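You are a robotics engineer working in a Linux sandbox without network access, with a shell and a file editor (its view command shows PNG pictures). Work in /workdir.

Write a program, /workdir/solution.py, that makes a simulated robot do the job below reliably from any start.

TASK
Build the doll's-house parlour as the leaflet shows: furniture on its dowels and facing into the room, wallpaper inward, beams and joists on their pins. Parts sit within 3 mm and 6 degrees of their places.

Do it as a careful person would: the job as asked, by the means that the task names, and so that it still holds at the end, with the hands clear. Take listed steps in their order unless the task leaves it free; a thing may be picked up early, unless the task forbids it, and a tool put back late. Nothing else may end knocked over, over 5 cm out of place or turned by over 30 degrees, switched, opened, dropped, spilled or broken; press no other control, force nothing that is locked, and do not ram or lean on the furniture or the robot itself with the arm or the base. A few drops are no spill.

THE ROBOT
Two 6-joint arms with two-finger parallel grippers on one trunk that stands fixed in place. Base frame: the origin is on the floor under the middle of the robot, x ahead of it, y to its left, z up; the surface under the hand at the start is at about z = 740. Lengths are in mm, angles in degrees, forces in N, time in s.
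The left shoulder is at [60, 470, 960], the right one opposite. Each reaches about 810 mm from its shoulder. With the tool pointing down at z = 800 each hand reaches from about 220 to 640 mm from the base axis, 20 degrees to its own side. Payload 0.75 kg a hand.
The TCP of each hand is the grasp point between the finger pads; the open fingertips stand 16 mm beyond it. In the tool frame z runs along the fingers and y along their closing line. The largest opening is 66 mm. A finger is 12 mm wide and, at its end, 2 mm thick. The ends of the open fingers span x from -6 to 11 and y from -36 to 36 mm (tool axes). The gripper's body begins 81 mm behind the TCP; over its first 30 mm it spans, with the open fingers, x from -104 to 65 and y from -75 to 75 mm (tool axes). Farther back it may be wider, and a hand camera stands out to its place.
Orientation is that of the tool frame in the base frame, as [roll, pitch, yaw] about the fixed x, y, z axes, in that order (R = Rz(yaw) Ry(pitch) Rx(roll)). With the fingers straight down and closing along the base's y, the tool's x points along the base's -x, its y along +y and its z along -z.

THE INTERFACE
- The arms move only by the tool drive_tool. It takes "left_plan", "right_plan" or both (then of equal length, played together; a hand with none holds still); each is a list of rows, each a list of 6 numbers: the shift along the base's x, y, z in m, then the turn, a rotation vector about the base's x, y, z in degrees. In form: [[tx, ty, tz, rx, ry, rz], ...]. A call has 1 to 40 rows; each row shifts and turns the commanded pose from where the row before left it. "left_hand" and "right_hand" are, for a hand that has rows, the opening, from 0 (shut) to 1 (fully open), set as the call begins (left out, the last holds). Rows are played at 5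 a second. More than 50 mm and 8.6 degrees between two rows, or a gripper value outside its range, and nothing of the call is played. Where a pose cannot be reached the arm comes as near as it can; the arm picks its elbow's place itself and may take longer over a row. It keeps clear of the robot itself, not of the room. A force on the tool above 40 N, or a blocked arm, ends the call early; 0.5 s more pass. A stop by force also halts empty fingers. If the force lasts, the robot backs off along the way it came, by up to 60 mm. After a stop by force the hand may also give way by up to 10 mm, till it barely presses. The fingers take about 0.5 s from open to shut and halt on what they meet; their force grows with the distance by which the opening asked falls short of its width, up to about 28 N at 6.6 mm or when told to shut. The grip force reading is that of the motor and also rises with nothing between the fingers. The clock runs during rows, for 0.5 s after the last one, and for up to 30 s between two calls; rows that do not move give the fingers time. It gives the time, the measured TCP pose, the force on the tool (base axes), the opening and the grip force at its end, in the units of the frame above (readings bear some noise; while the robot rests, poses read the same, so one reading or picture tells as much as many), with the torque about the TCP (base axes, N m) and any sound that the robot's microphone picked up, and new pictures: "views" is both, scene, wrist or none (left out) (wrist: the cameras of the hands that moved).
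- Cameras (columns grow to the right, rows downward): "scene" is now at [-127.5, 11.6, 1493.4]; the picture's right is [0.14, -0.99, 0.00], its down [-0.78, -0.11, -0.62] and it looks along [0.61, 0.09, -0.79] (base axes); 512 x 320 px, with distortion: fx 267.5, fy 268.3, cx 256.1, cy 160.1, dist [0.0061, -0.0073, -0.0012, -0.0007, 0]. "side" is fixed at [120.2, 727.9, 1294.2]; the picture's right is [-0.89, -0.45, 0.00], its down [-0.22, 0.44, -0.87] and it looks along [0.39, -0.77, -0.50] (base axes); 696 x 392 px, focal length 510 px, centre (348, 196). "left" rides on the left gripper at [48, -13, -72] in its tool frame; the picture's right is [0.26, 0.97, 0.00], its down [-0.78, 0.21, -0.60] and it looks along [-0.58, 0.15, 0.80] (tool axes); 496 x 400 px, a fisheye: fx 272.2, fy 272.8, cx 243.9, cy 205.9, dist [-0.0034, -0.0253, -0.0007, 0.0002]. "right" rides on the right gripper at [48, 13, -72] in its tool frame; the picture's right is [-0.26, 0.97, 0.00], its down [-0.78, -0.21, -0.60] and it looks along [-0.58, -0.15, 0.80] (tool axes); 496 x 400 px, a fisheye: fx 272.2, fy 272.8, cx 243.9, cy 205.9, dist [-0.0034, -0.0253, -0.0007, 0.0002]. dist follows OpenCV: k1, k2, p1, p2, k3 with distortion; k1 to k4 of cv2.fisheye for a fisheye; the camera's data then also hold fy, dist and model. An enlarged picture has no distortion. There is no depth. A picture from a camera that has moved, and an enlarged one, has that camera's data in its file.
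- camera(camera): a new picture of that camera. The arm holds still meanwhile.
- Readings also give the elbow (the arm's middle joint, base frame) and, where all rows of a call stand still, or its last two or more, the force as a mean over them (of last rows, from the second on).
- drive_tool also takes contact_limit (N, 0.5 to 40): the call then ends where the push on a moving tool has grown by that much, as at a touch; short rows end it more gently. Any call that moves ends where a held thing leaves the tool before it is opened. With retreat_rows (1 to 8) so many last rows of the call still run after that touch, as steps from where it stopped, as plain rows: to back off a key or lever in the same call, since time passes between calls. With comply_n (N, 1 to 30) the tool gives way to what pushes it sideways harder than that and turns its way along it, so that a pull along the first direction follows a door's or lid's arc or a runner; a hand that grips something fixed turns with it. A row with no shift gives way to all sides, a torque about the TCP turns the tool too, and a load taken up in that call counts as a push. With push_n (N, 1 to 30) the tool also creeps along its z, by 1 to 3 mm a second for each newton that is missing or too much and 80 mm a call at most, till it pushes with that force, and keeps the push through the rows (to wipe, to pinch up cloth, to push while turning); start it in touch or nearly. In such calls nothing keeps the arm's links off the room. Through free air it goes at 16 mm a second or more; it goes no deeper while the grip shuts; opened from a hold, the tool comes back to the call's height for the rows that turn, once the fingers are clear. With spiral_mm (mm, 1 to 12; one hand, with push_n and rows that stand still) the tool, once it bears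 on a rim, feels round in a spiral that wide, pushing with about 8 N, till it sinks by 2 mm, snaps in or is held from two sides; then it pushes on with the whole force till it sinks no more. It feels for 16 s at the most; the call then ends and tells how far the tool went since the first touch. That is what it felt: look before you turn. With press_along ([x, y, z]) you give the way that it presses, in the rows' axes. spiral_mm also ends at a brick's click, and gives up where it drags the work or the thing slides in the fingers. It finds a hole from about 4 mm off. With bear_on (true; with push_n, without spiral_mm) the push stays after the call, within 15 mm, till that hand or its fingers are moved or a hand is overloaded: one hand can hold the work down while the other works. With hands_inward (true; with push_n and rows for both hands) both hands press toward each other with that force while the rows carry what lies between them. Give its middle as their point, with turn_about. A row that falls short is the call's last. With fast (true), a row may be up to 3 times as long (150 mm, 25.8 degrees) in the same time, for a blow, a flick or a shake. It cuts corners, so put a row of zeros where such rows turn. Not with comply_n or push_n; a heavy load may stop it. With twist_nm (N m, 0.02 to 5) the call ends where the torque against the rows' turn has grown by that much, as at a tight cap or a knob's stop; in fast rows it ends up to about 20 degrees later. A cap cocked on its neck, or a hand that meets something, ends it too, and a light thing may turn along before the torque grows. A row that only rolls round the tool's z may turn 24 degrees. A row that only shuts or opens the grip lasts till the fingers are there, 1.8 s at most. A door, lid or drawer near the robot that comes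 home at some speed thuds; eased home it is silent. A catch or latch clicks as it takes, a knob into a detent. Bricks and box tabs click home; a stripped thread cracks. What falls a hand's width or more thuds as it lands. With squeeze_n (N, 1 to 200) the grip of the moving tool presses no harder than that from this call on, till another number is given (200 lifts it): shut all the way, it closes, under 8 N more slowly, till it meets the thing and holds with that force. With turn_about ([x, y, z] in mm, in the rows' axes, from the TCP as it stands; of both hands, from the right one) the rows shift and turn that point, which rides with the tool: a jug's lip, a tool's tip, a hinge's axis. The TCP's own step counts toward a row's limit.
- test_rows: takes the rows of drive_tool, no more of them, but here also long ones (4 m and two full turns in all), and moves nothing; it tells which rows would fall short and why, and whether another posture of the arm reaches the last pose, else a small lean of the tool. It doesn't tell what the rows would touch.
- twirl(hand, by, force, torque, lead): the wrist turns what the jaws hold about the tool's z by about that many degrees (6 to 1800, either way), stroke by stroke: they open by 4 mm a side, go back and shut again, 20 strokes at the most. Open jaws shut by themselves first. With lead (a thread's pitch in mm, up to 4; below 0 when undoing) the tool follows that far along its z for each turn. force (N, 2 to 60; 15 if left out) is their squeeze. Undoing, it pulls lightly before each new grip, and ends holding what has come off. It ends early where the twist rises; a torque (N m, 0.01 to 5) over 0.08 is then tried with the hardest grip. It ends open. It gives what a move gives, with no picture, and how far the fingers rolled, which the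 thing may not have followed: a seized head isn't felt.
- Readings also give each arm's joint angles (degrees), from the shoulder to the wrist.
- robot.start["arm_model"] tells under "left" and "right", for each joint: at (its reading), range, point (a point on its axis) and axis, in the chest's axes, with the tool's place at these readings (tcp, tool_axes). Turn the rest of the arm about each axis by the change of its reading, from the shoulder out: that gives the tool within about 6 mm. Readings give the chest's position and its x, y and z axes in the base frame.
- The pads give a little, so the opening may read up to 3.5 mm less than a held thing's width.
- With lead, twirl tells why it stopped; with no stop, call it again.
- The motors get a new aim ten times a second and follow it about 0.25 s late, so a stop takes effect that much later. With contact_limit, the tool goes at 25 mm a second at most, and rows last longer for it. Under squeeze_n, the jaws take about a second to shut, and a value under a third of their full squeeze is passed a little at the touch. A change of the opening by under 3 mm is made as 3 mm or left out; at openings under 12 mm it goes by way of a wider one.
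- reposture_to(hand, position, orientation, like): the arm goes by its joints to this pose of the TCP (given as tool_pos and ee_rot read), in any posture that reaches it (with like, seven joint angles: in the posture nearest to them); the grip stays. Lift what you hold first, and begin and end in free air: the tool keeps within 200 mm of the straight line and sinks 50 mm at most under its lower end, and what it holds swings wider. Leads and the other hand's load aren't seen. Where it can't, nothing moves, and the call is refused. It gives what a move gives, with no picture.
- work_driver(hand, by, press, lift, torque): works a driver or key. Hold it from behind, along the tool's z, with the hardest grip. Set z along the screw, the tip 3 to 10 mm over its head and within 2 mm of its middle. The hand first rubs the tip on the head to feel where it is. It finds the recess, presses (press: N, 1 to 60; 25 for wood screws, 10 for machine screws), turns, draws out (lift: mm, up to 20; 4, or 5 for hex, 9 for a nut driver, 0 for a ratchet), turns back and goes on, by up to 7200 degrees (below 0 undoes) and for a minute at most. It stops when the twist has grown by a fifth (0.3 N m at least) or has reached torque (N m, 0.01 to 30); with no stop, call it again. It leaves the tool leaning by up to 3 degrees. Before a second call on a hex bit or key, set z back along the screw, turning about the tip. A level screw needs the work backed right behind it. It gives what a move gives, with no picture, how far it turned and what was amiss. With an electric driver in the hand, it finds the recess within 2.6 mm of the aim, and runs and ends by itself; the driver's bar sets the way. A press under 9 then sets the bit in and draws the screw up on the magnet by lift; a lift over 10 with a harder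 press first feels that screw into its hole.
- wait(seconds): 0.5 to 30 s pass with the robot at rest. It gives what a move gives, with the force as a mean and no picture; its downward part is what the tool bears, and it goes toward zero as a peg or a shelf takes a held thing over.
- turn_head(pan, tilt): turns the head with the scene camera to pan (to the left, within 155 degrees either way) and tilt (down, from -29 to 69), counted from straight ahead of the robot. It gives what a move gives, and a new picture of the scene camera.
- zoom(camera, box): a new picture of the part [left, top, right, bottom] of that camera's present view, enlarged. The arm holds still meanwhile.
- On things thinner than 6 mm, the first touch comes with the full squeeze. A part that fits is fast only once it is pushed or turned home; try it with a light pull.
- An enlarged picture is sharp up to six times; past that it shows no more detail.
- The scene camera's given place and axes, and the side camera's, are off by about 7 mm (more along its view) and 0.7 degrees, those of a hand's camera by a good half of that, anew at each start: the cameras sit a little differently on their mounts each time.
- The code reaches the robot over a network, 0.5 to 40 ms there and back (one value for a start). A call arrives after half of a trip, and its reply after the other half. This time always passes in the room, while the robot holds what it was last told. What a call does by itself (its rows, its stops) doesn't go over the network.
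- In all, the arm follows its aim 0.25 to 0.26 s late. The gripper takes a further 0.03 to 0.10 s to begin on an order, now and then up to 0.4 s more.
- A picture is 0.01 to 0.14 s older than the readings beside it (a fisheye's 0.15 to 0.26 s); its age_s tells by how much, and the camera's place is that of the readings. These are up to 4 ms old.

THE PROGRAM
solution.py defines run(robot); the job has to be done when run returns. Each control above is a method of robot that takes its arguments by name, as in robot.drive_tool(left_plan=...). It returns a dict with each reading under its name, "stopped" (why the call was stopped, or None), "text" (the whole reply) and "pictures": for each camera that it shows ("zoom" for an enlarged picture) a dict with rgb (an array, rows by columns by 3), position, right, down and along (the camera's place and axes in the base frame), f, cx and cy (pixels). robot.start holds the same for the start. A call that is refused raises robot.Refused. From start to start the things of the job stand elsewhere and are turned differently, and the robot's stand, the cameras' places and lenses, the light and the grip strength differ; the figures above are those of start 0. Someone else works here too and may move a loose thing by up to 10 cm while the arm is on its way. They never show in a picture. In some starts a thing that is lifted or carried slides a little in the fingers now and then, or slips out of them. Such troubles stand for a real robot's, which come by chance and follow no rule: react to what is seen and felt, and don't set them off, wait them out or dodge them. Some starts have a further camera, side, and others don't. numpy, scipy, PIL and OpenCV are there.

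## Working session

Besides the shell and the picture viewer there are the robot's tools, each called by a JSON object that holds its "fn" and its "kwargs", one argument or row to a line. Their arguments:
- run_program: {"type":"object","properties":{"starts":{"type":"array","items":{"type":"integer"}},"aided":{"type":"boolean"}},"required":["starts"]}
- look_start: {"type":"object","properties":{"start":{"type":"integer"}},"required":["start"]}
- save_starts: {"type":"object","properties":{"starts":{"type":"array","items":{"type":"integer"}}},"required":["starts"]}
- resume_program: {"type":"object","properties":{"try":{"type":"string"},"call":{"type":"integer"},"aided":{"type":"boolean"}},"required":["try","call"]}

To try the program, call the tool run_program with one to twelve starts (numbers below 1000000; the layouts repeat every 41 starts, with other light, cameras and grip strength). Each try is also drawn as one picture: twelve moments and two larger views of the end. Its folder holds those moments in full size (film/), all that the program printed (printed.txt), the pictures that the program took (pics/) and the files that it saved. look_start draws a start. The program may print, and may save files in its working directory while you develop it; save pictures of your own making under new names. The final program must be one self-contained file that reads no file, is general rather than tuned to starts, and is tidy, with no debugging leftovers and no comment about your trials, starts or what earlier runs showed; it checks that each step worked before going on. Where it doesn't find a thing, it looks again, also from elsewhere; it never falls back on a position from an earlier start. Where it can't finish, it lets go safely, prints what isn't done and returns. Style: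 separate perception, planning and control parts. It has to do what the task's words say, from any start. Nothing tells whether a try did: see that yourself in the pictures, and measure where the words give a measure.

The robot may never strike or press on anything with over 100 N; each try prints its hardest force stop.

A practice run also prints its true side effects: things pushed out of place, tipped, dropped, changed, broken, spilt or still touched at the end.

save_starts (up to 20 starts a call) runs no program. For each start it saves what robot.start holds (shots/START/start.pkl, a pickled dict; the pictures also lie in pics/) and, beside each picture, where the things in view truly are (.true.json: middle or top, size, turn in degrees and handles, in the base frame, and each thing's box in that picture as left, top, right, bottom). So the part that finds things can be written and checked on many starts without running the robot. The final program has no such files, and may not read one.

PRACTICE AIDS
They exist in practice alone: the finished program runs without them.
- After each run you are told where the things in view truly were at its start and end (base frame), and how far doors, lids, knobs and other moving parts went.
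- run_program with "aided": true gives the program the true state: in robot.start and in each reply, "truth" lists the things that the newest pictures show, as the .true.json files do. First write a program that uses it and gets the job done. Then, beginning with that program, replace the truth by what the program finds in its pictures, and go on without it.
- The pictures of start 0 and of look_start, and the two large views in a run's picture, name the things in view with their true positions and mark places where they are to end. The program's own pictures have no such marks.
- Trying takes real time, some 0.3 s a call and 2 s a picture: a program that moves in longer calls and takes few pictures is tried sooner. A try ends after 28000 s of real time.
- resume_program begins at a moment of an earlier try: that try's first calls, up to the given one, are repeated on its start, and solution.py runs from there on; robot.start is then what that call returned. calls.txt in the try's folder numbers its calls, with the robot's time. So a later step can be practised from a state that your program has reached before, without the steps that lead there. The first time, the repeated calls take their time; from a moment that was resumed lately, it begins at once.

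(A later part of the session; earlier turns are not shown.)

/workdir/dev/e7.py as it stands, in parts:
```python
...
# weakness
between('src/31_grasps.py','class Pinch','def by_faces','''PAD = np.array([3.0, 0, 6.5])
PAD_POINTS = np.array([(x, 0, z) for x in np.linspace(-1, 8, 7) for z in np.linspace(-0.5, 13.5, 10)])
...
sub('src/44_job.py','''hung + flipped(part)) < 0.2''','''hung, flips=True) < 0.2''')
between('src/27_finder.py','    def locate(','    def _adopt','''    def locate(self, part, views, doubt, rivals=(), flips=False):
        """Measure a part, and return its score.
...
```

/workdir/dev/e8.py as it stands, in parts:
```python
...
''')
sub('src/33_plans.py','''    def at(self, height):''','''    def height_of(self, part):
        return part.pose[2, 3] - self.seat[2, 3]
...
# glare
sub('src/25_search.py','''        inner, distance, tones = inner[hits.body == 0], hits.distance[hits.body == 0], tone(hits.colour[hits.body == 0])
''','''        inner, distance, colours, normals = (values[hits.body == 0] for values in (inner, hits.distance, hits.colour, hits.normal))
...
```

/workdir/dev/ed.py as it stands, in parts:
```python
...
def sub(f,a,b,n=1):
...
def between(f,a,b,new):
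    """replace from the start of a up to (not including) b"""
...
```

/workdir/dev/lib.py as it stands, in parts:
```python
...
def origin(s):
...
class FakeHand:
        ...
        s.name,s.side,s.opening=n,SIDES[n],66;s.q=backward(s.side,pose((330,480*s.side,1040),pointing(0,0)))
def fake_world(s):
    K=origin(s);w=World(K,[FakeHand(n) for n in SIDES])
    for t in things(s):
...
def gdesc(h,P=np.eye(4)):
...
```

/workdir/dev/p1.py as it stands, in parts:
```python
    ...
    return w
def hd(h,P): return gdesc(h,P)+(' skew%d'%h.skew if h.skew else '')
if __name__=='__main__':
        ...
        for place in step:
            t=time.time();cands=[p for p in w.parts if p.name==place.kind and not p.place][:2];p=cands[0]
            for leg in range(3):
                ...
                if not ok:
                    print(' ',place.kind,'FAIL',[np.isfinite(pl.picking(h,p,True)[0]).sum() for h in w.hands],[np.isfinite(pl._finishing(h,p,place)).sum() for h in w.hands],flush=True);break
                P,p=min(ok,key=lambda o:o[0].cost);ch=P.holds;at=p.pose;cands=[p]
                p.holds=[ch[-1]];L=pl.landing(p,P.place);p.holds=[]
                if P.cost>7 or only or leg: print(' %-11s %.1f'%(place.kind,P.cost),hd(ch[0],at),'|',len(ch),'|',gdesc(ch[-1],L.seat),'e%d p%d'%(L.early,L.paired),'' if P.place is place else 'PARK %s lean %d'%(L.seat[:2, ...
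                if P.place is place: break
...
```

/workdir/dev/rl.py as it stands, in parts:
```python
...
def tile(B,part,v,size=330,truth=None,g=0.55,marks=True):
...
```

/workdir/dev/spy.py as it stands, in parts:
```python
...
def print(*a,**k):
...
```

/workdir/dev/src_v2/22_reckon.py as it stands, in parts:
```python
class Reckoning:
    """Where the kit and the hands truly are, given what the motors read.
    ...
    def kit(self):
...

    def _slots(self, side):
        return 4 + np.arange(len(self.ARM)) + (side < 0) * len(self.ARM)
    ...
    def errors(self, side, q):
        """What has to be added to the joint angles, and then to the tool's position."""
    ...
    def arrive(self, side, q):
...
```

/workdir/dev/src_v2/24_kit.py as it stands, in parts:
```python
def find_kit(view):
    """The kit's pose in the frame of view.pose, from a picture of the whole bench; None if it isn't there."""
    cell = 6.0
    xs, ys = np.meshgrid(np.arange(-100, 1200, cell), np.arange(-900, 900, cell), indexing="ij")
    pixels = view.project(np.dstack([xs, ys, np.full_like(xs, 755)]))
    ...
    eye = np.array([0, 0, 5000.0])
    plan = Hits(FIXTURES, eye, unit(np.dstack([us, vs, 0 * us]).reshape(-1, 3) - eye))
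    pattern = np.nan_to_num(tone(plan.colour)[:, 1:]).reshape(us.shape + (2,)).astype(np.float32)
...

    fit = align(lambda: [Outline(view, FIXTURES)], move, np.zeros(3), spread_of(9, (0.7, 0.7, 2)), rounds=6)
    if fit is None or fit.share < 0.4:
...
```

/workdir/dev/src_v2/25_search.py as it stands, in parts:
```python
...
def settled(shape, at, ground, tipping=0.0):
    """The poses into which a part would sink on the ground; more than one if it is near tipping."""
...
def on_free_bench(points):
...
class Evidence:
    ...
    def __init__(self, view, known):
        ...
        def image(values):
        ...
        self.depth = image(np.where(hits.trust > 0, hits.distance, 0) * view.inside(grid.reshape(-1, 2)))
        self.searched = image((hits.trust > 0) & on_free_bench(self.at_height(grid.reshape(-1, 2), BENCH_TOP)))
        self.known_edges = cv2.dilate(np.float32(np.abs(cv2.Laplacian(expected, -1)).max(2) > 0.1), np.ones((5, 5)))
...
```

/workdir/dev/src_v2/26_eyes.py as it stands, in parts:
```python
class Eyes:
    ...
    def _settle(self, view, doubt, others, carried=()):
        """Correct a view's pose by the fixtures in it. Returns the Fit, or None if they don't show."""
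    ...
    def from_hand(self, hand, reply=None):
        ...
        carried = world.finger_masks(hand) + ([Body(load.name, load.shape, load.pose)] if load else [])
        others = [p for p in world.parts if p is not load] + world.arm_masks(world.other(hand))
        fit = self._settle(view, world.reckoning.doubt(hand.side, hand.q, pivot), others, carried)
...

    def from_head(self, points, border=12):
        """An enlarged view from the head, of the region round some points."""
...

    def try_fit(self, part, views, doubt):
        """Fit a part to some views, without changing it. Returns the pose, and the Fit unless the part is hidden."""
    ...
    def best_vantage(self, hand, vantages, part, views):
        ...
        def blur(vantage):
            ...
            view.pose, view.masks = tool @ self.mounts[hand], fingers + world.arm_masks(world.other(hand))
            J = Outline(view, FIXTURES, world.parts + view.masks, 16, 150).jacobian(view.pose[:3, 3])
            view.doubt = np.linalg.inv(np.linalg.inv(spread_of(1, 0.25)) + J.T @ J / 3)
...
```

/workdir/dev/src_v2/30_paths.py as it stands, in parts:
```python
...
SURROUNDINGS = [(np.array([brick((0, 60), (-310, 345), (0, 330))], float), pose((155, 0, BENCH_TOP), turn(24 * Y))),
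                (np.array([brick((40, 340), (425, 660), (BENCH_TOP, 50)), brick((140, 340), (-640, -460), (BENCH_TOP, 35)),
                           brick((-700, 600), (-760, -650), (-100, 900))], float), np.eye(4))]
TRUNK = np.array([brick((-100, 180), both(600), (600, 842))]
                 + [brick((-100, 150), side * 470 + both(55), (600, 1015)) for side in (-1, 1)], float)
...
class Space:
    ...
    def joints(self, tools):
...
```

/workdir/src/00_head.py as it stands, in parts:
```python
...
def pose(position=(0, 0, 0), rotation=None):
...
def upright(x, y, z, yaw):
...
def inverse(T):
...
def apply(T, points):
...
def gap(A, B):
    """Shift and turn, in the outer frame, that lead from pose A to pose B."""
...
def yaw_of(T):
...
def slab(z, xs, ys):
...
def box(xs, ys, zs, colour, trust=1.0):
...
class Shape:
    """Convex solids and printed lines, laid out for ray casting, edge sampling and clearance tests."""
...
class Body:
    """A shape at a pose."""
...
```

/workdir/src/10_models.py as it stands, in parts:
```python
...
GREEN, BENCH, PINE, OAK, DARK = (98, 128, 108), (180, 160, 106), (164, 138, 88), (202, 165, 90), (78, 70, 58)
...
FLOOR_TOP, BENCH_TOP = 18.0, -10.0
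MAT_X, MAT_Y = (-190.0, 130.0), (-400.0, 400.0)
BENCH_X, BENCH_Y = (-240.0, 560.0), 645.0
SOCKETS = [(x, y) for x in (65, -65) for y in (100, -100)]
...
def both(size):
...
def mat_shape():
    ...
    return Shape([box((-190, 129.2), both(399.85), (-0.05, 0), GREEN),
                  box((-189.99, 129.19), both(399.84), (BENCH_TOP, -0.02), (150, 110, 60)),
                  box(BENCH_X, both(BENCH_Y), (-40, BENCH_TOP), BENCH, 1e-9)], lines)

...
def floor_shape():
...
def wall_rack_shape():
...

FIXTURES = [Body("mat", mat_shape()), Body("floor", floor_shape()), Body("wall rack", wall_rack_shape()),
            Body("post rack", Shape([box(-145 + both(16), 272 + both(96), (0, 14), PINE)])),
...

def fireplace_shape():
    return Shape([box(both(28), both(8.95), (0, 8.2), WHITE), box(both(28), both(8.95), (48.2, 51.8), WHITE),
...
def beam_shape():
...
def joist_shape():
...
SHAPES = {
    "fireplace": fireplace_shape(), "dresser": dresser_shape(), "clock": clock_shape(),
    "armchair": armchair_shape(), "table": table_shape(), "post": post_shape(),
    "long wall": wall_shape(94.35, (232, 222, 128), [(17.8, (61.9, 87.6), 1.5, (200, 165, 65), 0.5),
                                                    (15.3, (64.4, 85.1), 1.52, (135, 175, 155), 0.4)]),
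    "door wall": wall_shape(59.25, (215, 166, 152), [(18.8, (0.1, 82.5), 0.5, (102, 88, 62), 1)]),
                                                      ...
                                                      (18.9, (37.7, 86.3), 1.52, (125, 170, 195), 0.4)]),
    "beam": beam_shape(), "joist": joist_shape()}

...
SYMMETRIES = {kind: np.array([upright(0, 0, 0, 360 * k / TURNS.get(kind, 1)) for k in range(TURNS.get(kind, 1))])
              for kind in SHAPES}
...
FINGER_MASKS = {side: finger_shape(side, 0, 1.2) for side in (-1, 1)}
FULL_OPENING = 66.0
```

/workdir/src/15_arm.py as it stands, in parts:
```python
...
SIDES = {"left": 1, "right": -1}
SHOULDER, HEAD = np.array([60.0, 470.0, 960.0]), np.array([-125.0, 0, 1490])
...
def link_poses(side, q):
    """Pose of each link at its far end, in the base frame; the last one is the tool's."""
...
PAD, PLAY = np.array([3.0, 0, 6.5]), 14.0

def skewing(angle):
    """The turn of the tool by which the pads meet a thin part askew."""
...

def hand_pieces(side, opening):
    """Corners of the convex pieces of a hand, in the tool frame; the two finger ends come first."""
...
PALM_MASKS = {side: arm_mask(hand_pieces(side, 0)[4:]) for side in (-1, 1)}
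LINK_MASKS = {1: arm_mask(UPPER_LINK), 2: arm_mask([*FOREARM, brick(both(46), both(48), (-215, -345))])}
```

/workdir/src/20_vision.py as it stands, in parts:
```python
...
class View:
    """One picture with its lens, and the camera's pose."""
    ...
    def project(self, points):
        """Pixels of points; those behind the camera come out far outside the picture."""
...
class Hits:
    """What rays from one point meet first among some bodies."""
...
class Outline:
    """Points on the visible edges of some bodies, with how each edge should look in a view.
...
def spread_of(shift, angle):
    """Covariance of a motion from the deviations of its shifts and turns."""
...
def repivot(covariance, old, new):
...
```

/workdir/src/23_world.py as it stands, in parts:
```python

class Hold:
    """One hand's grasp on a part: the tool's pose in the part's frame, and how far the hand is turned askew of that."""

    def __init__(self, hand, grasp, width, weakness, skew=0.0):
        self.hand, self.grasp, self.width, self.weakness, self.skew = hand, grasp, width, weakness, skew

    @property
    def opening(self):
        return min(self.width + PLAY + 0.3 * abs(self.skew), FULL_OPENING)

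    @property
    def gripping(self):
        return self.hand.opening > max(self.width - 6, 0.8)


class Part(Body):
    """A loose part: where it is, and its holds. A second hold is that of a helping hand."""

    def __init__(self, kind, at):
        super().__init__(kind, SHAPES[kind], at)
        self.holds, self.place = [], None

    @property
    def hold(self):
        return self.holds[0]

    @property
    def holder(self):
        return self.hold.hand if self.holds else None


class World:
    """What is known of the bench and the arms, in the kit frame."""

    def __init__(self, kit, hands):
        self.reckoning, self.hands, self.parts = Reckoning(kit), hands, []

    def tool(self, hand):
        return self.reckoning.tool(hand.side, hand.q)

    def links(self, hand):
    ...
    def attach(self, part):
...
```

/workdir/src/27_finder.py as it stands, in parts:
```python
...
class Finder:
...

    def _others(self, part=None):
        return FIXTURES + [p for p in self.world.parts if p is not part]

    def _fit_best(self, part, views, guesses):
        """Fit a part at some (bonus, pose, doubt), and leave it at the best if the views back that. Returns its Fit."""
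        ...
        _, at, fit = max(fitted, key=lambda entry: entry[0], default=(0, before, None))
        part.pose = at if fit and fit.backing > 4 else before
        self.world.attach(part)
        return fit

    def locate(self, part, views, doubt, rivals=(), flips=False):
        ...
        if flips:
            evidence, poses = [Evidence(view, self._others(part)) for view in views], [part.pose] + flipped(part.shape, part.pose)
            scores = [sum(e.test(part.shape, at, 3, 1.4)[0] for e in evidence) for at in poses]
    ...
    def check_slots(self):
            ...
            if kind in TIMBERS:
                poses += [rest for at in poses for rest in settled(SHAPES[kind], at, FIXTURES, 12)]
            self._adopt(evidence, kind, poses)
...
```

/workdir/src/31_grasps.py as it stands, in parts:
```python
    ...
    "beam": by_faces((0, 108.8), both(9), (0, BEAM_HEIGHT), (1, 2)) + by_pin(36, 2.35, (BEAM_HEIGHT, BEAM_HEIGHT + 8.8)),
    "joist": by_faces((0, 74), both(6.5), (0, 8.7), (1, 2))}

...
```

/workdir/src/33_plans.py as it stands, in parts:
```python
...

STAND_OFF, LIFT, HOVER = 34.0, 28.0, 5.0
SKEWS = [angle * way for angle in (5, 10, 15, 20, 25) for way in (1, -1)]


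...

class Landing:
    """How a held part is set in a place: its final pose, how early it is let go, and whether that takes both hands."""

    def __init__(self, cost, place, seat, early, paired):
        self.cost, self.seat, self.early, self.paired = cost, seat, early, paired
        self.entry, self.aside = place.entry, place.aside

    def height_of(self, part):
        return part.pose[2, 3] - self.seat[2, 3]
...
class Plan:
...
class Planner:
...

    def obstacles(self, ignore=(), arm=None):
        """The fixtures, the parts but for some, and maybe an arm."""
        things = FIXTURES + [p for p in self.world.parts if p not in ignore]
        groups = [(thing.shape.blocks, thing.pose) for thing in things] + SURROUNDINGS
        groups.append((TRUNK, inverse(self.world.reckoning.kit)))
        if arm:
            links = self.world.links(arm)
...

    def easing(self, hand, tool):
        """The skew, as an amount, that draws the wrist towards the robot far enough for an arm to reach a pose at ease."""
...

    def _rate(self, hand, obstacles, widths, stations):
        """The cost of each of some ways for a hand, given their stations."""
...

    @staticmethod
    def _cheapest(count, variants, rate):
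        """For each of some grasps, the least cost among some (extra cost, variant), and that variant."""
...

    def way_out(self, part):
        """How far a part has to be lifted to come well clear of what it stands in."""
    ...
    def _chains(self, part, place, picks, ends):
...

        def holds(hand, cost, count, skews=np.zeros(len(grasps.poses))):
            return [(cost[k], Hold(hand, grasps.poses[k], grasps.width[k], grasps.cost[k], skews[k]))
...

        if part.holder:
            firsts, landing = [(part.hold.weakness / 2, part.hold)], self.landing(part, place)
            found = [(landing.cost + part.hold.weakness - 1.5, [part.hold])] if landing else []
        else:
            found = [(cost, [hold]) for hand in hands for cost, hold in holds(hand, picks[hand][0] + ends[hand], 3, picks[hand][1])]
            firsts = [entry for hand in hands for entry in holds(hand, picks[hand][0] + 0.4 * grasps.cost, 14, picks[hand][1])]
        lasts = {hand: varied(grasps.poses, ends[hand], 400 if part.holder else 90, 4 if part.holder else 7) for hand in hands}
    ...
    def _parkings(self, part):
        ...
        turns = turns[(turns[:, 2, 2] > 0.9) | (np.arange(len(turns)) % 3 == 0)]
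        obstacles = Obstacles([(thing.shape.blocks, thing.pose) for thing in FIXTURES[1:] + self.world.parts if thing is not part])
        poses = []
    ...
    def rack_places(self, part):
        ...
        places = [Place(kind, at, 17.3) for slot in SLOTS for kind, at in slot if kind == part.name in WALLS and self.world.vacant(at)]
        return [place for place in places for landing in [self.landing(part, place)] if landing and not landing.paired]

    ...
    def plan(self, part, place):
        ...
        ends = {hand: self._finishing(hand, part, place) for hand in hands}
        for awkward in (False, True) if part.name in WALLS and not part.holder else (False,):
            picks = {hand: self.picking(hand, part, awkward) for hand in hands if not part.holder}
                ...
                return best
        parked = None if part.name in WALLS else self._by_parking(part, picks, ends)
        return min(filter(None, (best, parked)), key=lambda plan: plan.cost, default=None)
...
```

```bash
cd /workdir; rm -rf dev/src_v3; cp -r src dev/src_v3; python3 - <<'E'
import sys; sys.path.insert(0,'dev')
from ed import *
# ---- models
f='src/10_models.py'
sub(f,"""                  box((-189.99, 129.19), both(399.84), (BENCH_TOP, -0.02), (150, 110, 60)),
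                  box(BENCH_X, both(BENCH_Y), (-40, BENCH_TOP), BENCH, 1e-9)], lines)""","""                  box((-189.99, 129.19), both(399.84), (BENCH_TOP, -0.02), (150, 110, 60))], lines)""")
between(f,'FIXTURES = [','def fireplace_shape','''BENCH_SHAPE = Shape([box(BENCH_X, both(BENCH_Y), (-40, BENCH_TOP), BENCH, 1e-9)])
POST_RACK = Body("post rack", Shape([box(-145 + both(16), 272 + both(96), (0, 14), PINE)]))
RAILS = Body("rails", Shape([box((-45, 113.9), y + both(3.9), (0, 7.8), PINE) for y in (-330, -220.3)]))
FIXTURES = [Body("mat", mat_shape()), Body("floor", floor_shape()), Body("wall rack", wall_rack_shape()), POST_RACK, RAILS]


''')
sub(f,'"beam": beam_shape(), "joist": joist_shape()}','"beam": beam_shape(), "joist": joist_shape(), "post rack": POST_RACK.shape, "rails": RAILS.shape}')
f='src/15_arm.py'
between(f,'def skewing','def hand_pieces','')
# ---- reckoning
f='src/22_reckon.py'
sub(f,"    def _slots(self, side):","""    def shift_kit(self, M):
        self.first_kit = pose(self.first_kit[:3, 3] + self.kit[:3, :3] @ M[:3, 3], self.first_kit[:3, :3] @ M[:3, :3])

    def _slots(self, side):""")
# ---- world
open('src/23_world.py','w').write('''

class Hold:
    """A hand's grasp on a part, as the tool's pose in the part's frame."""

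    def __init__(self, hand, grasp, width, weakness):
        self.hand, self.grasp, self.width, self.weakness = hand, grasp, width, weakness

    @property
    def opening(self):
        return min(self.width + PLAY, FULL_OPENING)

    @property
    def gripping(self):
        return self.hand.opening > max(self.width - 6, 0.8)


class Part(Body):
    """A loose part: where it is, how it is held, and which place it fills."""

    def __init__(self, kind, at):
        super().__init__(kind, SHAPES[kind], at)
        self.hold, self.place = None, None

    @property
    def holder(self):
        return self.hold and self.hold.hand

    @property
    def corners(self):
        return apply(self.pose, self.shape.points)


class World:
    """What is known of the bench and the arms, in the kit frame. The mat can slide, so the bench has a pose too."""

    def __init__(self, kit, hands):
        self.reckoning, self.hands, self.parts = Reckoning(kit), hands, []
        self.bench = Body("bench", BENCH_SHAPE)
        self.fixtures = FIXTURES + [self.bench]

    def shift_kit(self, M):
        """Take in that the mat has slid by a motion, with all that is on it."""
        self.reckoning.shift_kit(M)
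        for thing in [self.bench] + [part for part in self.parts if part.corners[:, 2].min() < BENCH_TOP / 2]:
            thing.pose = inverse(M) @ thing.pose
        self.refresh()

    def tool(self, hand):
        return self.reckoning.tool(hand.side, hand.q)

    def links(self, hand):
        bend, shift = self.reckoning.errors(hand.side, hand.q)
        return inverse(self.reckoning.kit) @ pose(shift) @ link_poses(hand.side, hand.q + bend)

    def other(self, hand):
        return next(h for h in self.hands if h is not hand)

    def load(self, hand):
        return next((part for part in self.parts if part.holder is hand), None)

    def held(self):
        return [part for part in self.parts if part.hold]

    def loose(self):
        return [part for part in self.parts if not part.hold and not part.place]

    def besides(self, *things):
        """The fixtures and the parts, but for some."""
        return [thing for thing in self.fixtures + self.parts if thing not in things]

    def vacant(self, slot):
        return all(np.linalg.norm(gap(slot, part.pose)[:3] * (1, 0.4, 1)) > 15 for part in self.parts)

    def unseat(self, part):
        if part.place:
            part.place.part, part.place = None, None

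    def forget(self, part):
        self.unseat(part)
        self.parts.remove(part)

    def refresh(self, _reply=None):
        for hand in self.hands:
            self.reckoning.arrive(hand.side, hand.q)
        for part in self.held():
            part.pose = self.tool(part.holder) @ inverse(part.hold.grasp)

    def put(self, part, at):
        """Give a part a new pose. If it is held, it rides with the hand from there on."""
        part.pose = at
        if part.hold:
            part.hold.grasp = inverse(at) @ self.tool(part.holder)

    def finger_masks(self, hand, tool=None):
        tool = self.tool(hand) if tool is None else tool
        return [Body("finger", FINGER_MASKS[s], tool @ pose((0, s * hand.opening / 2, 0))) for s in (-1, 1)]

    def arm_masks(self, hand):
        links = self.links(hand)
        return (self.finger_masks(hand) + [Body("palm", PALM_MASKS[hand.side], links[5])]
                + [Body("link", shape, links[k]) for k, shape in LINK_MASKS.items()])
''')
f='src/24_kit.py'
sub(f,"    cell = 6.0\n","    cell, bench = 6.0, Body(\"bench\", BENCH_SHAPE)\n")
sub(f,"plan = Hits(FIXTURES, eye","plan = Hits(FIXTURES + [bench], eye")
sub(f,"[Outline(view, FIXTURES)]","[Outline(view, FIXTURES, [bench])]")
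f='src/25_search.py'
sub(f,"self.searched = image((hits.trust > 0) & on_free_bench(","self.searched = image((hits.body >= 0) & (hits.trust > 0) & on_free_bench(")
# ---- eyes
f='src/26_eyes.py'
sub(f,"others = [p for p in world.parts if p is not load] + world.arm_masks(world.other(hand))","others = world.besides(load, *FIXTURES) + world.arm_masks(world.other(hand))")
between(f,"    def from_head(","    def try_fit",'''    def _zoom(self, points):
        head, world = self.head_view, self.world
        pixels = head.project(points)
        half = max((np.ptp(pixels, axis=0) / 2 + 12) / head.size).clip(0.5 / 5.5, 0.5) * head.size
        middle = np.clip((pixels.min(0) + pixels.max(0)) / 2, half, head.size - half)
        frame = np.rint(np.r_[middle - half, middle + half]).astype(int).tolist()
        view = View(self.link.call("zoom", camera="scene", box=frame)["pictures"]["zoom"])
        view.pose = head.pose @ inverse(head.read_pose) @ view.read_pose
        view.masks = [mask for hand in world.hands for mask in world.arm_masks(hand)]
        return view

    def from_head(self, points):
        """An enlarged view from the head, of the region round some points."""
        view = self._zoom(points)
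        self._settle(view, self.head_view.doubt, self.world.besides(*FIXTURES) + view.masks)
        return view

    def calibrate_head(self):
        view = self.from_head(MAT_CORNERS)
        self.head_view.pose = view.pose @ inverse(view.read_pose) @ self.head_view.read_pose

    def shift_kit(self, M):
        self.world.shift_kit(M)
        self.head_view.pose = inverse(M) @ self.head_view.pose

    def follow_kit(self):
        """Measure how far the mat has slid on the bench. Returns whether it was found."""
        view = self._zoom(MAT_CORNERS)
        before, others = view.pose, self.world.besides(*FIXTURES) + view.masks
        for spread in (2.5, 16):
            doubt = repivot(spread_of((spread, spread, 0.02), (0.005, 0.005, spread / 6)), np.zeros(3), before[:3, 3])
            view.pose = before
            fit = self._settle(view, doubt, others)
            if fit and fit.share > 0.6:
                self.shift_kit(upright(*(before @ inverse(view.pose))[:2, 3], 0, yaw_of(before @ inverse(view.pose))))
                return True
        return False

    def _outline(self, view, part):
        return Outline(view, [part], self.world.besides(part) + view.masks, 3.0, 500, 0.04)

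''')
sub(f,"J = Outline(view, FIXTURES, world.parts + view.masks, 16, 150)","J = Outline(view, FIXTURES, world.besides(*FIXTURES) + view.masks, 16, 150)")
sub('src/10_models.py',"BENCH_X, BENCH_Y =","MAT_CORNERS = np.array(slab(0, MAT_X, MAT_Y))\nBENCH_X, BENCH_Y =")
# ---- finder
f='src/27_finder.py'
between(f,"    def _others(","    def _fit_best","")
sub(f,"self._others(","self.world.besides(",0)
sub(f,"""        part.pose = at if fit and fit.backing > 4 else before
        self.world.attach(part)
""","""        self.world.put(part, at if fit and fit.backing > 4 else before)
""")
sub(f,"settled(SHAPES[kind], at, FIXTURES, 12)","settled(SHAPES[kind], at, self.world.fixtures, 12)")
# ---- grasps
f='src/31_grasps.py'
sub(f,'''    "joist": by_faces((0, 74), both(6.5), (0, 8.7), (1, 2))}''','''    "joist": by_faces((0, 74), both(6.5), (0, 8.7), (1, 2)),
    "post rack": [Pinch(0, -145 + both(16), 272 + both(96), (1, 14))],
    "rails": [Pinch(1, (-45, 40), y + both(3.9), (1, 7.8)) for y in (-330, -220.3)]}''')
# ---- plans
f='src/33_plans.py'
sub(f,"SKEWS = [angle * way for angle in (5, 10, 15, 20, 25) for way in (1, -1)]\n","")
between(f,"class Landing:","    def height_of",'''class Landing:
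    """How a held part is set in a place: its final pose, and how far above that it is let go."""

    def __init__(self, cost, place, seat, early):
        self.cost, self.seat, self.early, self.entry, self.aside = cost, seat, early, place.entry, place.aside

''')
between(f,"    def obstacles(","        if arm:",'''    def obstacles(self, ignore=(), arm=None):
        """The fixtures and the parts but for some, the room, and maybe an arm."""
        groups = [(thing.shape.blocks, thing.pose) for thing in self.world.besides(*ignore)]
        groups += [(corners, self.world.bench.pose @ at) for corners, at in SURROUNDINGS]
        groups.append((TRUNK, inverse(self.world.reckoning.kit)))
''')
between(f,"    def easing(","    def _rate(","")
between(f,"    @staticmethod\n    def _cheapest","    def way_out(",'''    def picking(self, hand, part):
        """The cost of each grasp for picking a part up where it is."""
        grasps = GRASPS[part.name]
        tools = part.pose @ grasps.poses
        cost = self._rate(hand, self.obstacles([part]), grasps.width, taking(tools)) + self._wariness(hand, tools)
        return cost + 0.6 * grasps.cost + 0.012 * np.linalg.norm(grasps.poses[:, :3, 3] - part.shape.middle, axis=1)

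    def setting(self, hand, part, place, grasps, widths):
        """For grasps on a part: the cost of setting it in its place, and how early it is let go."""
        obstacles, top, tools = self.obstacles([part]), place.entry + HOVER + 6, place.pose @ grasps
        cost, early = np.full(len(grasps), np.inf), np.zeros(len(grasps))
        for height in np.unique(place.early * np.array([0, 0.35, 0.65, 1])):
            extra = height and 2 + 2 * height / place.early
            k = np.flatnonzero(cost > extra + 1)
            rated = extra + self._rate(hand, obstacles, widths[k], leaving(tools[k], height, top))
            early[k[rated < cost[k]]], cost[k] = height, np.minimum(cost[k], rated)
        pads = (grasps @ np.r_[PAD, 1])[:, :3]
        levers = np.linalg.norm(np.cross(pads * (1, 1, 0), Z) * grasps[:, :3, 1], axis=1)
        cost += 0.035 * levers + 0.008 * np.linalg.norm(pads - part.shape.middle, axis=1) + 0.02 * pads[:, 2]
        cost += blindness(hand.side, tools, apply(inverse(self.world.reckoning.kit), HEAD), place.pose[:3, 3])
        return cost + 1.6 * self._wariness(hand, tools), early

    def _finishing(self, hand, part, place):
        """The cost of each listed grasp for the last stage, with the part turned whichever way suits."""
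        grasps = GRASPS[part.name]
        cost = self.setting(hand, part, place, grasps.poses, grasps.width)[0].reshape(-1, grasps.families)
        return np.tile(cost.min(0), len(cost)) + grasps.cost

    def landing(self, part, place):
        """How the hand that holds a part can set it in a place; or None."""
        turns, hold = SYMMETRIES[part.name], part.hold
        cost, early = self.setting(hold.hand, part, place, turns @ hold.grasp, np.full(len(turns), hold.width))
        best = cost.argmin()
        return Landing(cost[best], place, place.pose @ turns[best], early[best]) if np.isfinite(cost[best]) else None

    def handy_draw(self):
        """How far the mat should be drawn in for the arms to work at ease at the back of the room."""
        draw = (self.world.reckoning.kit @ self.world.bench.pose)[0, 3] - HANDY_DISTANCE
        return draw if draw > 25 else 0.0

    def towing(self, hand, M):
        """The best hold on a fixture by which a hand can help to slide the mat by a motion; or None."""
        fixture = POST_RACK if hand.side > 0 else RAILS
        grasps, space = GRASPS[fixture.name], self.space(hand)
        cost = self._rate(hand, self.obstacles([fixture]), grasps.width, taking(grasps.poses)[:3])
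        cost += strain(hand.side, space.joints(M @ grasps.poses), space.bend) + grasps.cost + self._wariness(hand, grasps.poses)
        best = cost.argmin()
        return Hold(hand, grasps.poses[best], grasps.width[best], grasps.cost[best]) if np.isfinite(cost[best]) else None

''')
sub(f,"STAND_OFF, LIFT, HOVER = 34.0, 28.0, 5.0\n","STAND_OFF, LIFT, HOVER, HANDY_DISTANCE = 34.0, 28.0, 5.0, 495.0\n")
between(f,"        def holds(hand, cost, count","        if part.holder:\n            firsts",'''        def holds(hand, cost, count):
            return [(cost[k], Hold(hand, grasps.poses[k], grasps.width[k], grasps.cost[k])) for k in varied(grasps.poses, cost, count)]

''')
sub(f,"holds(hand, picks[hand][0] + ends[hand], 3, picks[hand][1])","holds(hand, picks[hand] + ends[hand], 3)")
sub(f,"holds(hand, picks[hand][0] + 0.4 * grasps.cost, 14, picks[hand][1])","holds(hand, picks[hand] + 0.4 * grasps.cost, 14)")
sub(f,"picks[hand][0]","picks[hand]",0)
sub(f,"for thing in FIXTURES[1:] + self.world.parts if thing is not part])","for thing in self.world.besides(part, FIXTURES[0], self.world.bench)])")
sub(f,"return [place for place in places for landing in [self.landing(part, place)] if landing and not landing.paired]","return [place for place in places if self.landing(part, place)]")
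between(f,"        for awkward in","        parked =",'''        picks = {hand: self.picking(hand, part) for hand in hands if not part.holder}
        for cost, holds in self._chains(part, place, picks, ends)[:12]:
            meetings = [self.meeting(part, a, b) for a, b in zip(holds, holds[1:])]
            if all(at is not None for at in meetings):
                best = Plan(cost, place, holds, meetings)
                break
        if best and best.cost < 15:
            return best
''')
# ---- dev
sub('dev/lib.py',"def fake_world(s):\n    K=origin(s);w=World(K,[FakeHand(n) for n in SIDES])","def fake_world(s):\n    K=origin(s);w=World(K,[FakeHand(n) for n in SIDES])")
sub('dev/p1.py',"return gdesc(h,P)+(' skew%d'%h.skew if h.skew else '')","return gdesc(h,P)")
sub('dev/p1.py',"pl.picking(h,p,True)[0]","pl.picking(h,p)")
sub('dev/p1.py',"p.holds=[ch[-1]];L=pl.landing(p,P.place);p.holds=[]","p.hold=ch[-1];L=pl.landing(p,P.place);p.hold=None")
sub('dev/p1.py',"'e%d p%d'%(L.early,L.paired)","'e%d'%L.early")
sub('dev/p1.py',"            t=time.time();cands=","""            if place.kind=='post' and not any(p.place for p in w.parts if p.name=='post'):
                M=pose(-pl.handy_draw()*X)
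                if M[0,3]: print(' tow',M[0,3],[(lambda h:h and gdesc(h))(pl.towing(h,M)) for h in w.hands]);w.shift_kit(M)
            t=time.time();cands=""")
E
cd dev; export OMP_NUM_THREADS=1; for d in 480 495 510; do (SET="HANDY_DISTANCE=$d" timeout 280 python3 p1.py 0 1 wall post > /tmp/a1.txt 2>&1 &  SET="HANDY_DISTANCE=$d" timeout 280 python3 p1.py 9 6 wall post > /tmp/a2.txt 2>&1; wait); echo D $d; cat /tmp/a1.txt /tmp/a2.txt | awk '/post/{printf "%s ",$2;next}1'; done
```

```text
D 480
start 0 [560.  20.]
 tow -80.0 ['l w32 at[-145  179   15] tilt40 az90', 'r w8 at[ -14 -330   12] tilt0 az0']
1.2 5.7 1.0 1.1  long wall   4.9 l w4 at[-13   0  99] tilt50 az-90 | 1 | l w4 at[-13   0  99] tilt50 az-90 e0  2s
 window wall 4.1 l w4 at[36  0 90] tilt30 az-90 | 1 | l w4 at[36  0 90] tilt30 az0 e0  2s
 door wall   6.7 l w4 at[-40   0  47] tilt60 az-90 | 2 | r w4 at[ 0  0 99] tilt30 az-0 e0  3s
start 1 [ 560. -130.]
 tow -80.0 ['l w32 at[-145  365   15] tilt40 az-90', 'r w8 at[ -14 -330   12] tilt0 az0']
3.1 1.1 1.0 2.9  long wall   8.0 l w4 at[-26   0  99] tilt80 az-90 | 2 | r w4 at[26  0 99] tilt40 az90 e0  1s
 window wall 8.2 l w4 at[24  0 99] tilt60 az-90 | 1 | l w4 at[24  0 99] tilt60 az0 e14  1s
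 door wall   6.7 l w4 at[-40   0  54] tilt70 az-90 | 2 | r w4 at[ 0  0 99] tilt20 az-0 e0  2s
start 9 [610.  20.]
 tow -130.0 ['l w32 at[-145  365   15] tilt40 az-90', 'r w8 at[ -14 -330   12] tilt0 az0']
1.2 5.7 1.0 1.1  long wall   4.9 l w4 at[-13   0  99] tilt50 az-90 | 1 | l w4 at[-13   0  99] tilt50 az-90 e0  2s
 window wall 4.1 l w4 at[36  0 90] tilt30 az-90 | 1 | l w4 at[36  0 90] tilt30 az0 e0  2s
 door wall   6.7 l w4 at[-40   0  47] tilt60 az-90 | 2 | r w4 at[ 0  0 99] tilt30 az-0 e0  3s
start 6 [560. -80.]
 tow -80.0 ['l w32 at[-145  365   15] tilt40 az-90', 'r w8 at[ -14 -330   12] tilt0 az0']
3.2 1.1 1.0 4.7  long wall   8.0 l w4 at[-26   0  99] tilt80 az-90 | 2 | r w4 at[26  0 99] tilt40 az90 e0  1s
 window wall 5.0 l w4 at[32  0 99] tilt40 az-90 | 1 | l w4 at[32  0 99] tilt40 az0 e0  1s
 door wall   6.7 l w4 at[-40   0  47] tilt70 az-90 | 2 | r w4 at[ 0  0 99] tilt20 az-0 e0  1s
D 495
start 0 [560.  20.]
 tow -65.0 ['l w32 at[-145  179   15] tilt40 az90', 'r w8 at[ -14 -330   12] tilt0 az0']
1.3 5.7 1.0 1.2  long wall   6.3 l w4 at[-13   0  99] tilt50 az-90 | 1 | l w4 at[-13   0  99] tilt50 az-90 e0  2s
 window wall 4.1 l w4 at[36  0 90] tilt30 az-90 | 1 | l w4 at[36  0 90] tilt30 az0 e0  2s
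 door wall   6.7 l w4 at[-40   0  47] tilt70 az-90 | 2 | r w4 at[ 0  0 99] tilt30 az-0 e0  2s
start 1 [ 560. -130.]
 tow -65.0 ['l w32 at[-145  365   15] tilt40 az-90', 'r w8 at[ -14 -330   12] tilt0 az0']
3.1 1.1 1.0 3.7  long wall   8.1 l w4 at[-26   0  99] tilt70 az-91 | 2 | r w4 at[26  0 99] tilt40 az90 e0  1s
 window wall 8.2 l w4 at[24  0 99] tilt60 az-90 | 1 | l w4 at[24  0 99] tilt60 az0 e26  1s
 door wall   6.7 l w4 at[-40   0  47] tilt70 az-90 | 2 | r w4 at[ 0  0 99] tilt20 az-0 e0  2s
start 9 [610.  20.]
 tow -115.0 ['l w32 at[-145  365   15] tilt40 az-90', 'r w8 at[ -14 -330   12] tilt0 az0']
1.3 5.7 1.0 1.2  long wall   6.3 l w4 at[-13   0  99] tilt50 az-90 | 1 | l w4 at[-13   0  99] tilt50 az-90 e0  2s
 window wall 4.1 l w4 at[36  0 90] tilt30 az-90 | 1 | l w4 at[36  0 90] tilt30 az0 e0  2s
 door wall   6.7 l w4 at[-40   0  47] tilt70 az-90 | 2 | r w4 at[ 0  0 99] tilt30 az-0 e0  2s
start 6 [560. -80.]
 tow -65.0 ['l w32 at[-145  365   15] tilt40 az-90', 'r w8 at[ -14 -330   12] tilt0 az0']
3.6 1.2 1.0 4.7  long wall   8.2 l w4 at[-26   0  99] tilt70 az-90 | 2 | r w4 at[26  0 99] tilt40 az90 e0  1s
 window wall 5.7 l w4 at[32  0 99] tilt40 az-90 | 1 | l w4 at[32  0 99] tilt40 az0 e0  1s
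 door wall   6.7 l w4 at[-40   0  47] tilt70 az-90 | 2 | r w4 at[ 0  0 99] tilt20 az-0 e0  1s
D 510
start 0 [560.  20.]
 tow -50.0 ['l w32 at[-145  179   15] tilt40 az90', 'r w8 at[ -14 -330   12] tilt0 az0']
1.9 5.7 1.0 2.1  long wall   9.3 l w4 at[-26   0  99] tilt60 az-90 | 1 | l w4 at[-26   0  99] tilt60 az-90 e26  2s
 window wall 4.1 l w4 at[36  0 90] tilt30 az-90 | 1 | l w4 at[36  0 90] tilt30 az0 e0  2s
 door wall   6.7 l w4 at[-40   0  47] tilt70 az-90 | 2 | r w4 at[ 0  0 99] tilt30 az-0 e0  2s
start 1 [ 560. -130.]
 tow -50.0 ['l w32 at[-145  365   15] tilt40 az-90', 'r w8 at[ -14 -330   12] tilt0 az0']
3.1 1.1 1.1 4.7  long wall   8.1 l w4 at[-26   0  99] tilt70 az-91 | 2 | r w4 at[26  0 99] tilt40 az90 e0  1s
 window wall 8.5 l w4 at[-32   0  97] tilt60 az-90 | 1 | l w4 at[-32   0  97] tilt60 az0 e40  1s
 door wall   6.7 l w4 at[-40   0  47] tilt70 az-90 | 2 | r w4 at[ 0  0 99] tilt20 az-0 e0  2s
start 9 [610.  20.]
 tow -100.0 ['l w32 at[-145  365   15] tilt40 az-90', 'r w8 at[ -14 -330   12] tilt0 az0']
1.9 5.7 1.0 2.1  long wall   8.1 l w4 at[-13   0  99] tilt60 az-90 | 1 | l w4 at[-13   0  99] tilt60 az-90 e26  2s
 window wall 4.1 l w4 at[36  0 90] tilt30 az-90 | 1 | l w4 at[36  0 90] tilt30 az0 e0  2s
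 door wall   6.7 l w4 at[-40   0  47] tilt70 az-90 | 2 | r w4 at[ 0  0 99] tilt30 az-0 e0  2s
start 6 [560. -80.]
 tow -50.0 ['l w32 at[-145  365   15] tilt40 az-90', 'r w8 at[ -14 -330   12] tilt0 az0']
3.3 1.2 1.0 4.7  long wall   8.6 l w4 at[-26   0  99] tilt70 az-90 | 2 | r w4 at[13  0 99] tilt50 az90 e0  1s
 window wall 6.0 l w4 at[24  0 99] tilt50 az-90 | 1 | l w4 at[24  0 99] tilt50 az0 e0  1s
 door wall   6.7 l w4 at[-40   0  47] tilt70 az-90 | 2 | r w4 at[ 0  0 99] tilt20 az-0 e0  2s
```

```bash
cd /workdir && ls && wc -l src/*.py && cat build.sh && cat src/00_head.py
```

```text
build.sh
dev
pics
runs
shots
solution.py
src
start0
v
   182 src/00_head.py
   177 src/10_models.py
   105 src/15_arm.py
   345 src/20_vision.py
    82 src/22_reckon.py
   102 src/23_world.py
    34 src/24_kit.py
   188 src/25_search.py
   131 src/26_eyes.py
   131 src/27_finder.py
   135 src/30_paths.py
   154 src/31_grasps.py
   338 src/33_plans.py
   144 src/40_hand.py
   103 src/42_moves.py
   283 src/44_job.py
   200 src/46_build.py
  2834 total
#!/bin/sh
# build.sh [dev files]: concatenate the sources (and dev add-ons) into solution.py
cd /workdir; cat src/*.py "$@" > solution.py
"""Build the doll's-house parlour with two arms.

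The file has four parts: geometry and models, perception, planning and control.
Lengths are in mm and angles in degrees; a pose is a 4 x 4 matrix.
"""
import contextlib
import copy
import itertools

import cv2
import numpy as np
from scipy.ndimage import gaussian_filter1d, maximum_filter1d
from scipy.spatial import ConvexHull
from scipy.spatial.transform import Rotation

# ======================================================================================
# Geometry
# ======================================================================================

X, Y, Z = np.eye(3)


def unit(v):
    v = np.asarray(v, float)
    return v / np.maximum(np.linalg.norm(v, axis=-1, keepdims=True), 1e-12)


def turn(vector):
    """Rotation matrix of a rotation vector in degrees."""
    return cv2.Rodrigues(np.radians(np.asarray(vector, float)))[0]


def turn_vector(matrix):
    return Rotation.from_matrix(matrix[:3, :3]).as_rotvec(degrees=True)


def pose(position=(0, 0, 0), rotation=None):
    T = np.eye(4)
    T[:3, 3] = position
    if rotation is not None:
        T[:3, :3] = rotation
    return T


def upright(x, y, z, yaw):
    return pose((x, y, z), turn(yaw * Z))


def inverse(T):
    return pose(-T[:3, :3].T @ T[:3, 3], T[:3, :3].T)


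def apply(T, points):
    return np.asarray(points, float) @ T[:3, :3].T + T[:3, 3]


def shifted(T, by):
    return pose(T[:3, 3] + by, T[:3, :3])


def motion(twist, pivot):
    """The rigid motion that turns by twist[3:] about pivot and shifts by twist[:3]."""
    R = turn(twist[3:])
    return pose(pivot + twist[:3] - R @ pivot, R)


def twist_of(M, pivot):
    return np.r_[apply(M, pivot) - pivot, turn_vector(M)]


def gap(A, B):
    """Shift and turn, in the outer frame, that lead from pose A to pose B."""
    return np.r_[B[:3, 3] - A[:3, 3], turn_vector(B[:3, :3] @ A[:3, :3].T)]


def blend(A, B, share):
    step = gap(A, B) * share
    return pose(A[:3, 3] + step[:3], turn(step[3:]) @ A[:3, :3])


def yaw_of(T):
    return np.degrees(np.arctan2(T[1, 0], T[0, 0]))


def lean_of(T):
    return np.degrees(np.arccos(np.clip(T[2, 2], -1, 1)))


def slab(z, xs, ys):
    return [(x, y, z) for x in xs for y in ys]


def brick(xs, ys, zs):
    return slab(zs[0], xs, ys) + slab(zs[1], xs, ys)


class Solid:
    """A convex piece of one colour. Trust says how well its edges match the real thing."""

    def __init__(self, points, colour, trust=1.0):
        self.points, self.colour, self.trust = np.asarray(points, float), colour, trust


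def box(xs, ys, zs, colour, trust=1.0):
    return Solid(list(itertools.product(xs, ys, zs)), colour, trust)


def lathe(x, y, profile, colour, trust=1.0, sides=12):
    """A round piece about an upright axis; profile lists (radius, height)."""
    a = np.arange(sides) * 2 * np.pi / sides
    grow = 2 / (1 + np.cos(np.pi / sides))
    return Solid([(x + grow * r * np.cos(t), y + grow * r * np.sin(t), z)
                  for r, z in profile for t in a], colour, trust)


def moved(solid, T):
    return Solid(apply(T, solid.points), solid.colour, solid.trust)


class Shape:
    """Convex solids and printed lines, laid out for ray casting, edge sampling and clearance tests."""

    def __init__(self, solids, lines=()):
        self.solids, self.lines = solids, np.array(lines, float).reshape(-1, 2, 3)
        self.points = np.vstack([s.points for s in solids])
        planes, owner, edges, volumes, first = [], [], [], [], 0
        for index, solid in enumerate(solids):
            hull = ConvexHull(solid.points)
            alike = np.abs(hull.equations[:, None] - hull.equations).max(-1) < 1e-5
            kept, face = np.unique(alike.argmax(1), return_inverse=True)
            for a, neighbours in enumerate(hull.neighbors):
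                for k, b in enumerate(neighbours):
                    if face[a] < face[b]:
                        ends = np.delete(hull.simplices[a], k) + first
                        edges.append((*ends, face[a] + len(owner), face[b] + len(owner)))
            planes.append(hull.equations[kept])
            volumes.append(hull.volume)
            owner += [index] * len(kept)
            first += len(solid.points)
        self.planes, self.owner, self.edges = np.vstack(planes), np.array(owner), np.array(edges)
        normals = self.planes[:, :3]
        self.creased = (normals[self.edges[:, 2]] * normals[self.edges[:, 3]]).sum(1) < 0.6
        self.colours = np.array([solids[i].colour for i in owner], float)
        self.trust = np.array([solids[i].trust for i in owner])
        self.low, self.high = self.points.min(0), self.points.max(0)
        self.middle = (self.low + self.high) / 2
        self.centre = np.average([s.points.mean(0) for s in solids], axis=0, weights=volumes)
        self.radius = np.linalg.norm(self.points - self.middle, axis=1).max()
        spans = [np.c_[s.points.min(0), s.points.max(0)] for s in solids]
        self.blocks = np.array([brick(*span) for span in spans if np.ptp(span, axis=1).min() > 0.6], float)

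    def cast(self, origin, rays):
        """For rays from one origin: one over the distance to the first hit (0: none), and its face."""
        height = self.planes[:, :3] @ origin + self.planes[:, 3]
        height[np.abs(height) < 1e-6] = 1e-6
        outside = np.bincount(self.owner, height > 0) > 0
        front = np.flatnonzero(height > 0)
        back = np.flatnonzero((height < 0) & outside[self.owner])
        if not len(front):
            return np.zeros(len(rays)), np.zeros(len(rays), int)
        slopes = (-self.planes[:, :3] / height[:, None]).astype(np.float32)
        rays = rays.T.astype(np.float32)
        entries = slopes[front] @ rays
        starts = np.flatnonzero(np.diff(self.owner[front], prepend=-1))
        enter = np.minimum.reduceat(entries, starts)
        leave = np.maximum.reduceat(slopes[back] @ rays,
                                    np.flatnonzero(np.diff(self.owner[back], prepend=-1)))
        enter[(enter <= leave) | (enter < 0)] = 0
        solid = np.flatnonzero(outside)[enter.argmax(0)]
        entries[self.owner[front][:, None] != solid] = np.inf
        return enter.max(0), front[entries.argmin(0)]


class Body:
    """A shape at a pose."""

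    def __init__(self, name, shape, at=None):
        self.name, self.shape, self.pose = name, shape, np.eye(4) if at is None else at

    @property
    def middle(self):
        return apply(self.pose, self.shape.middle)
```

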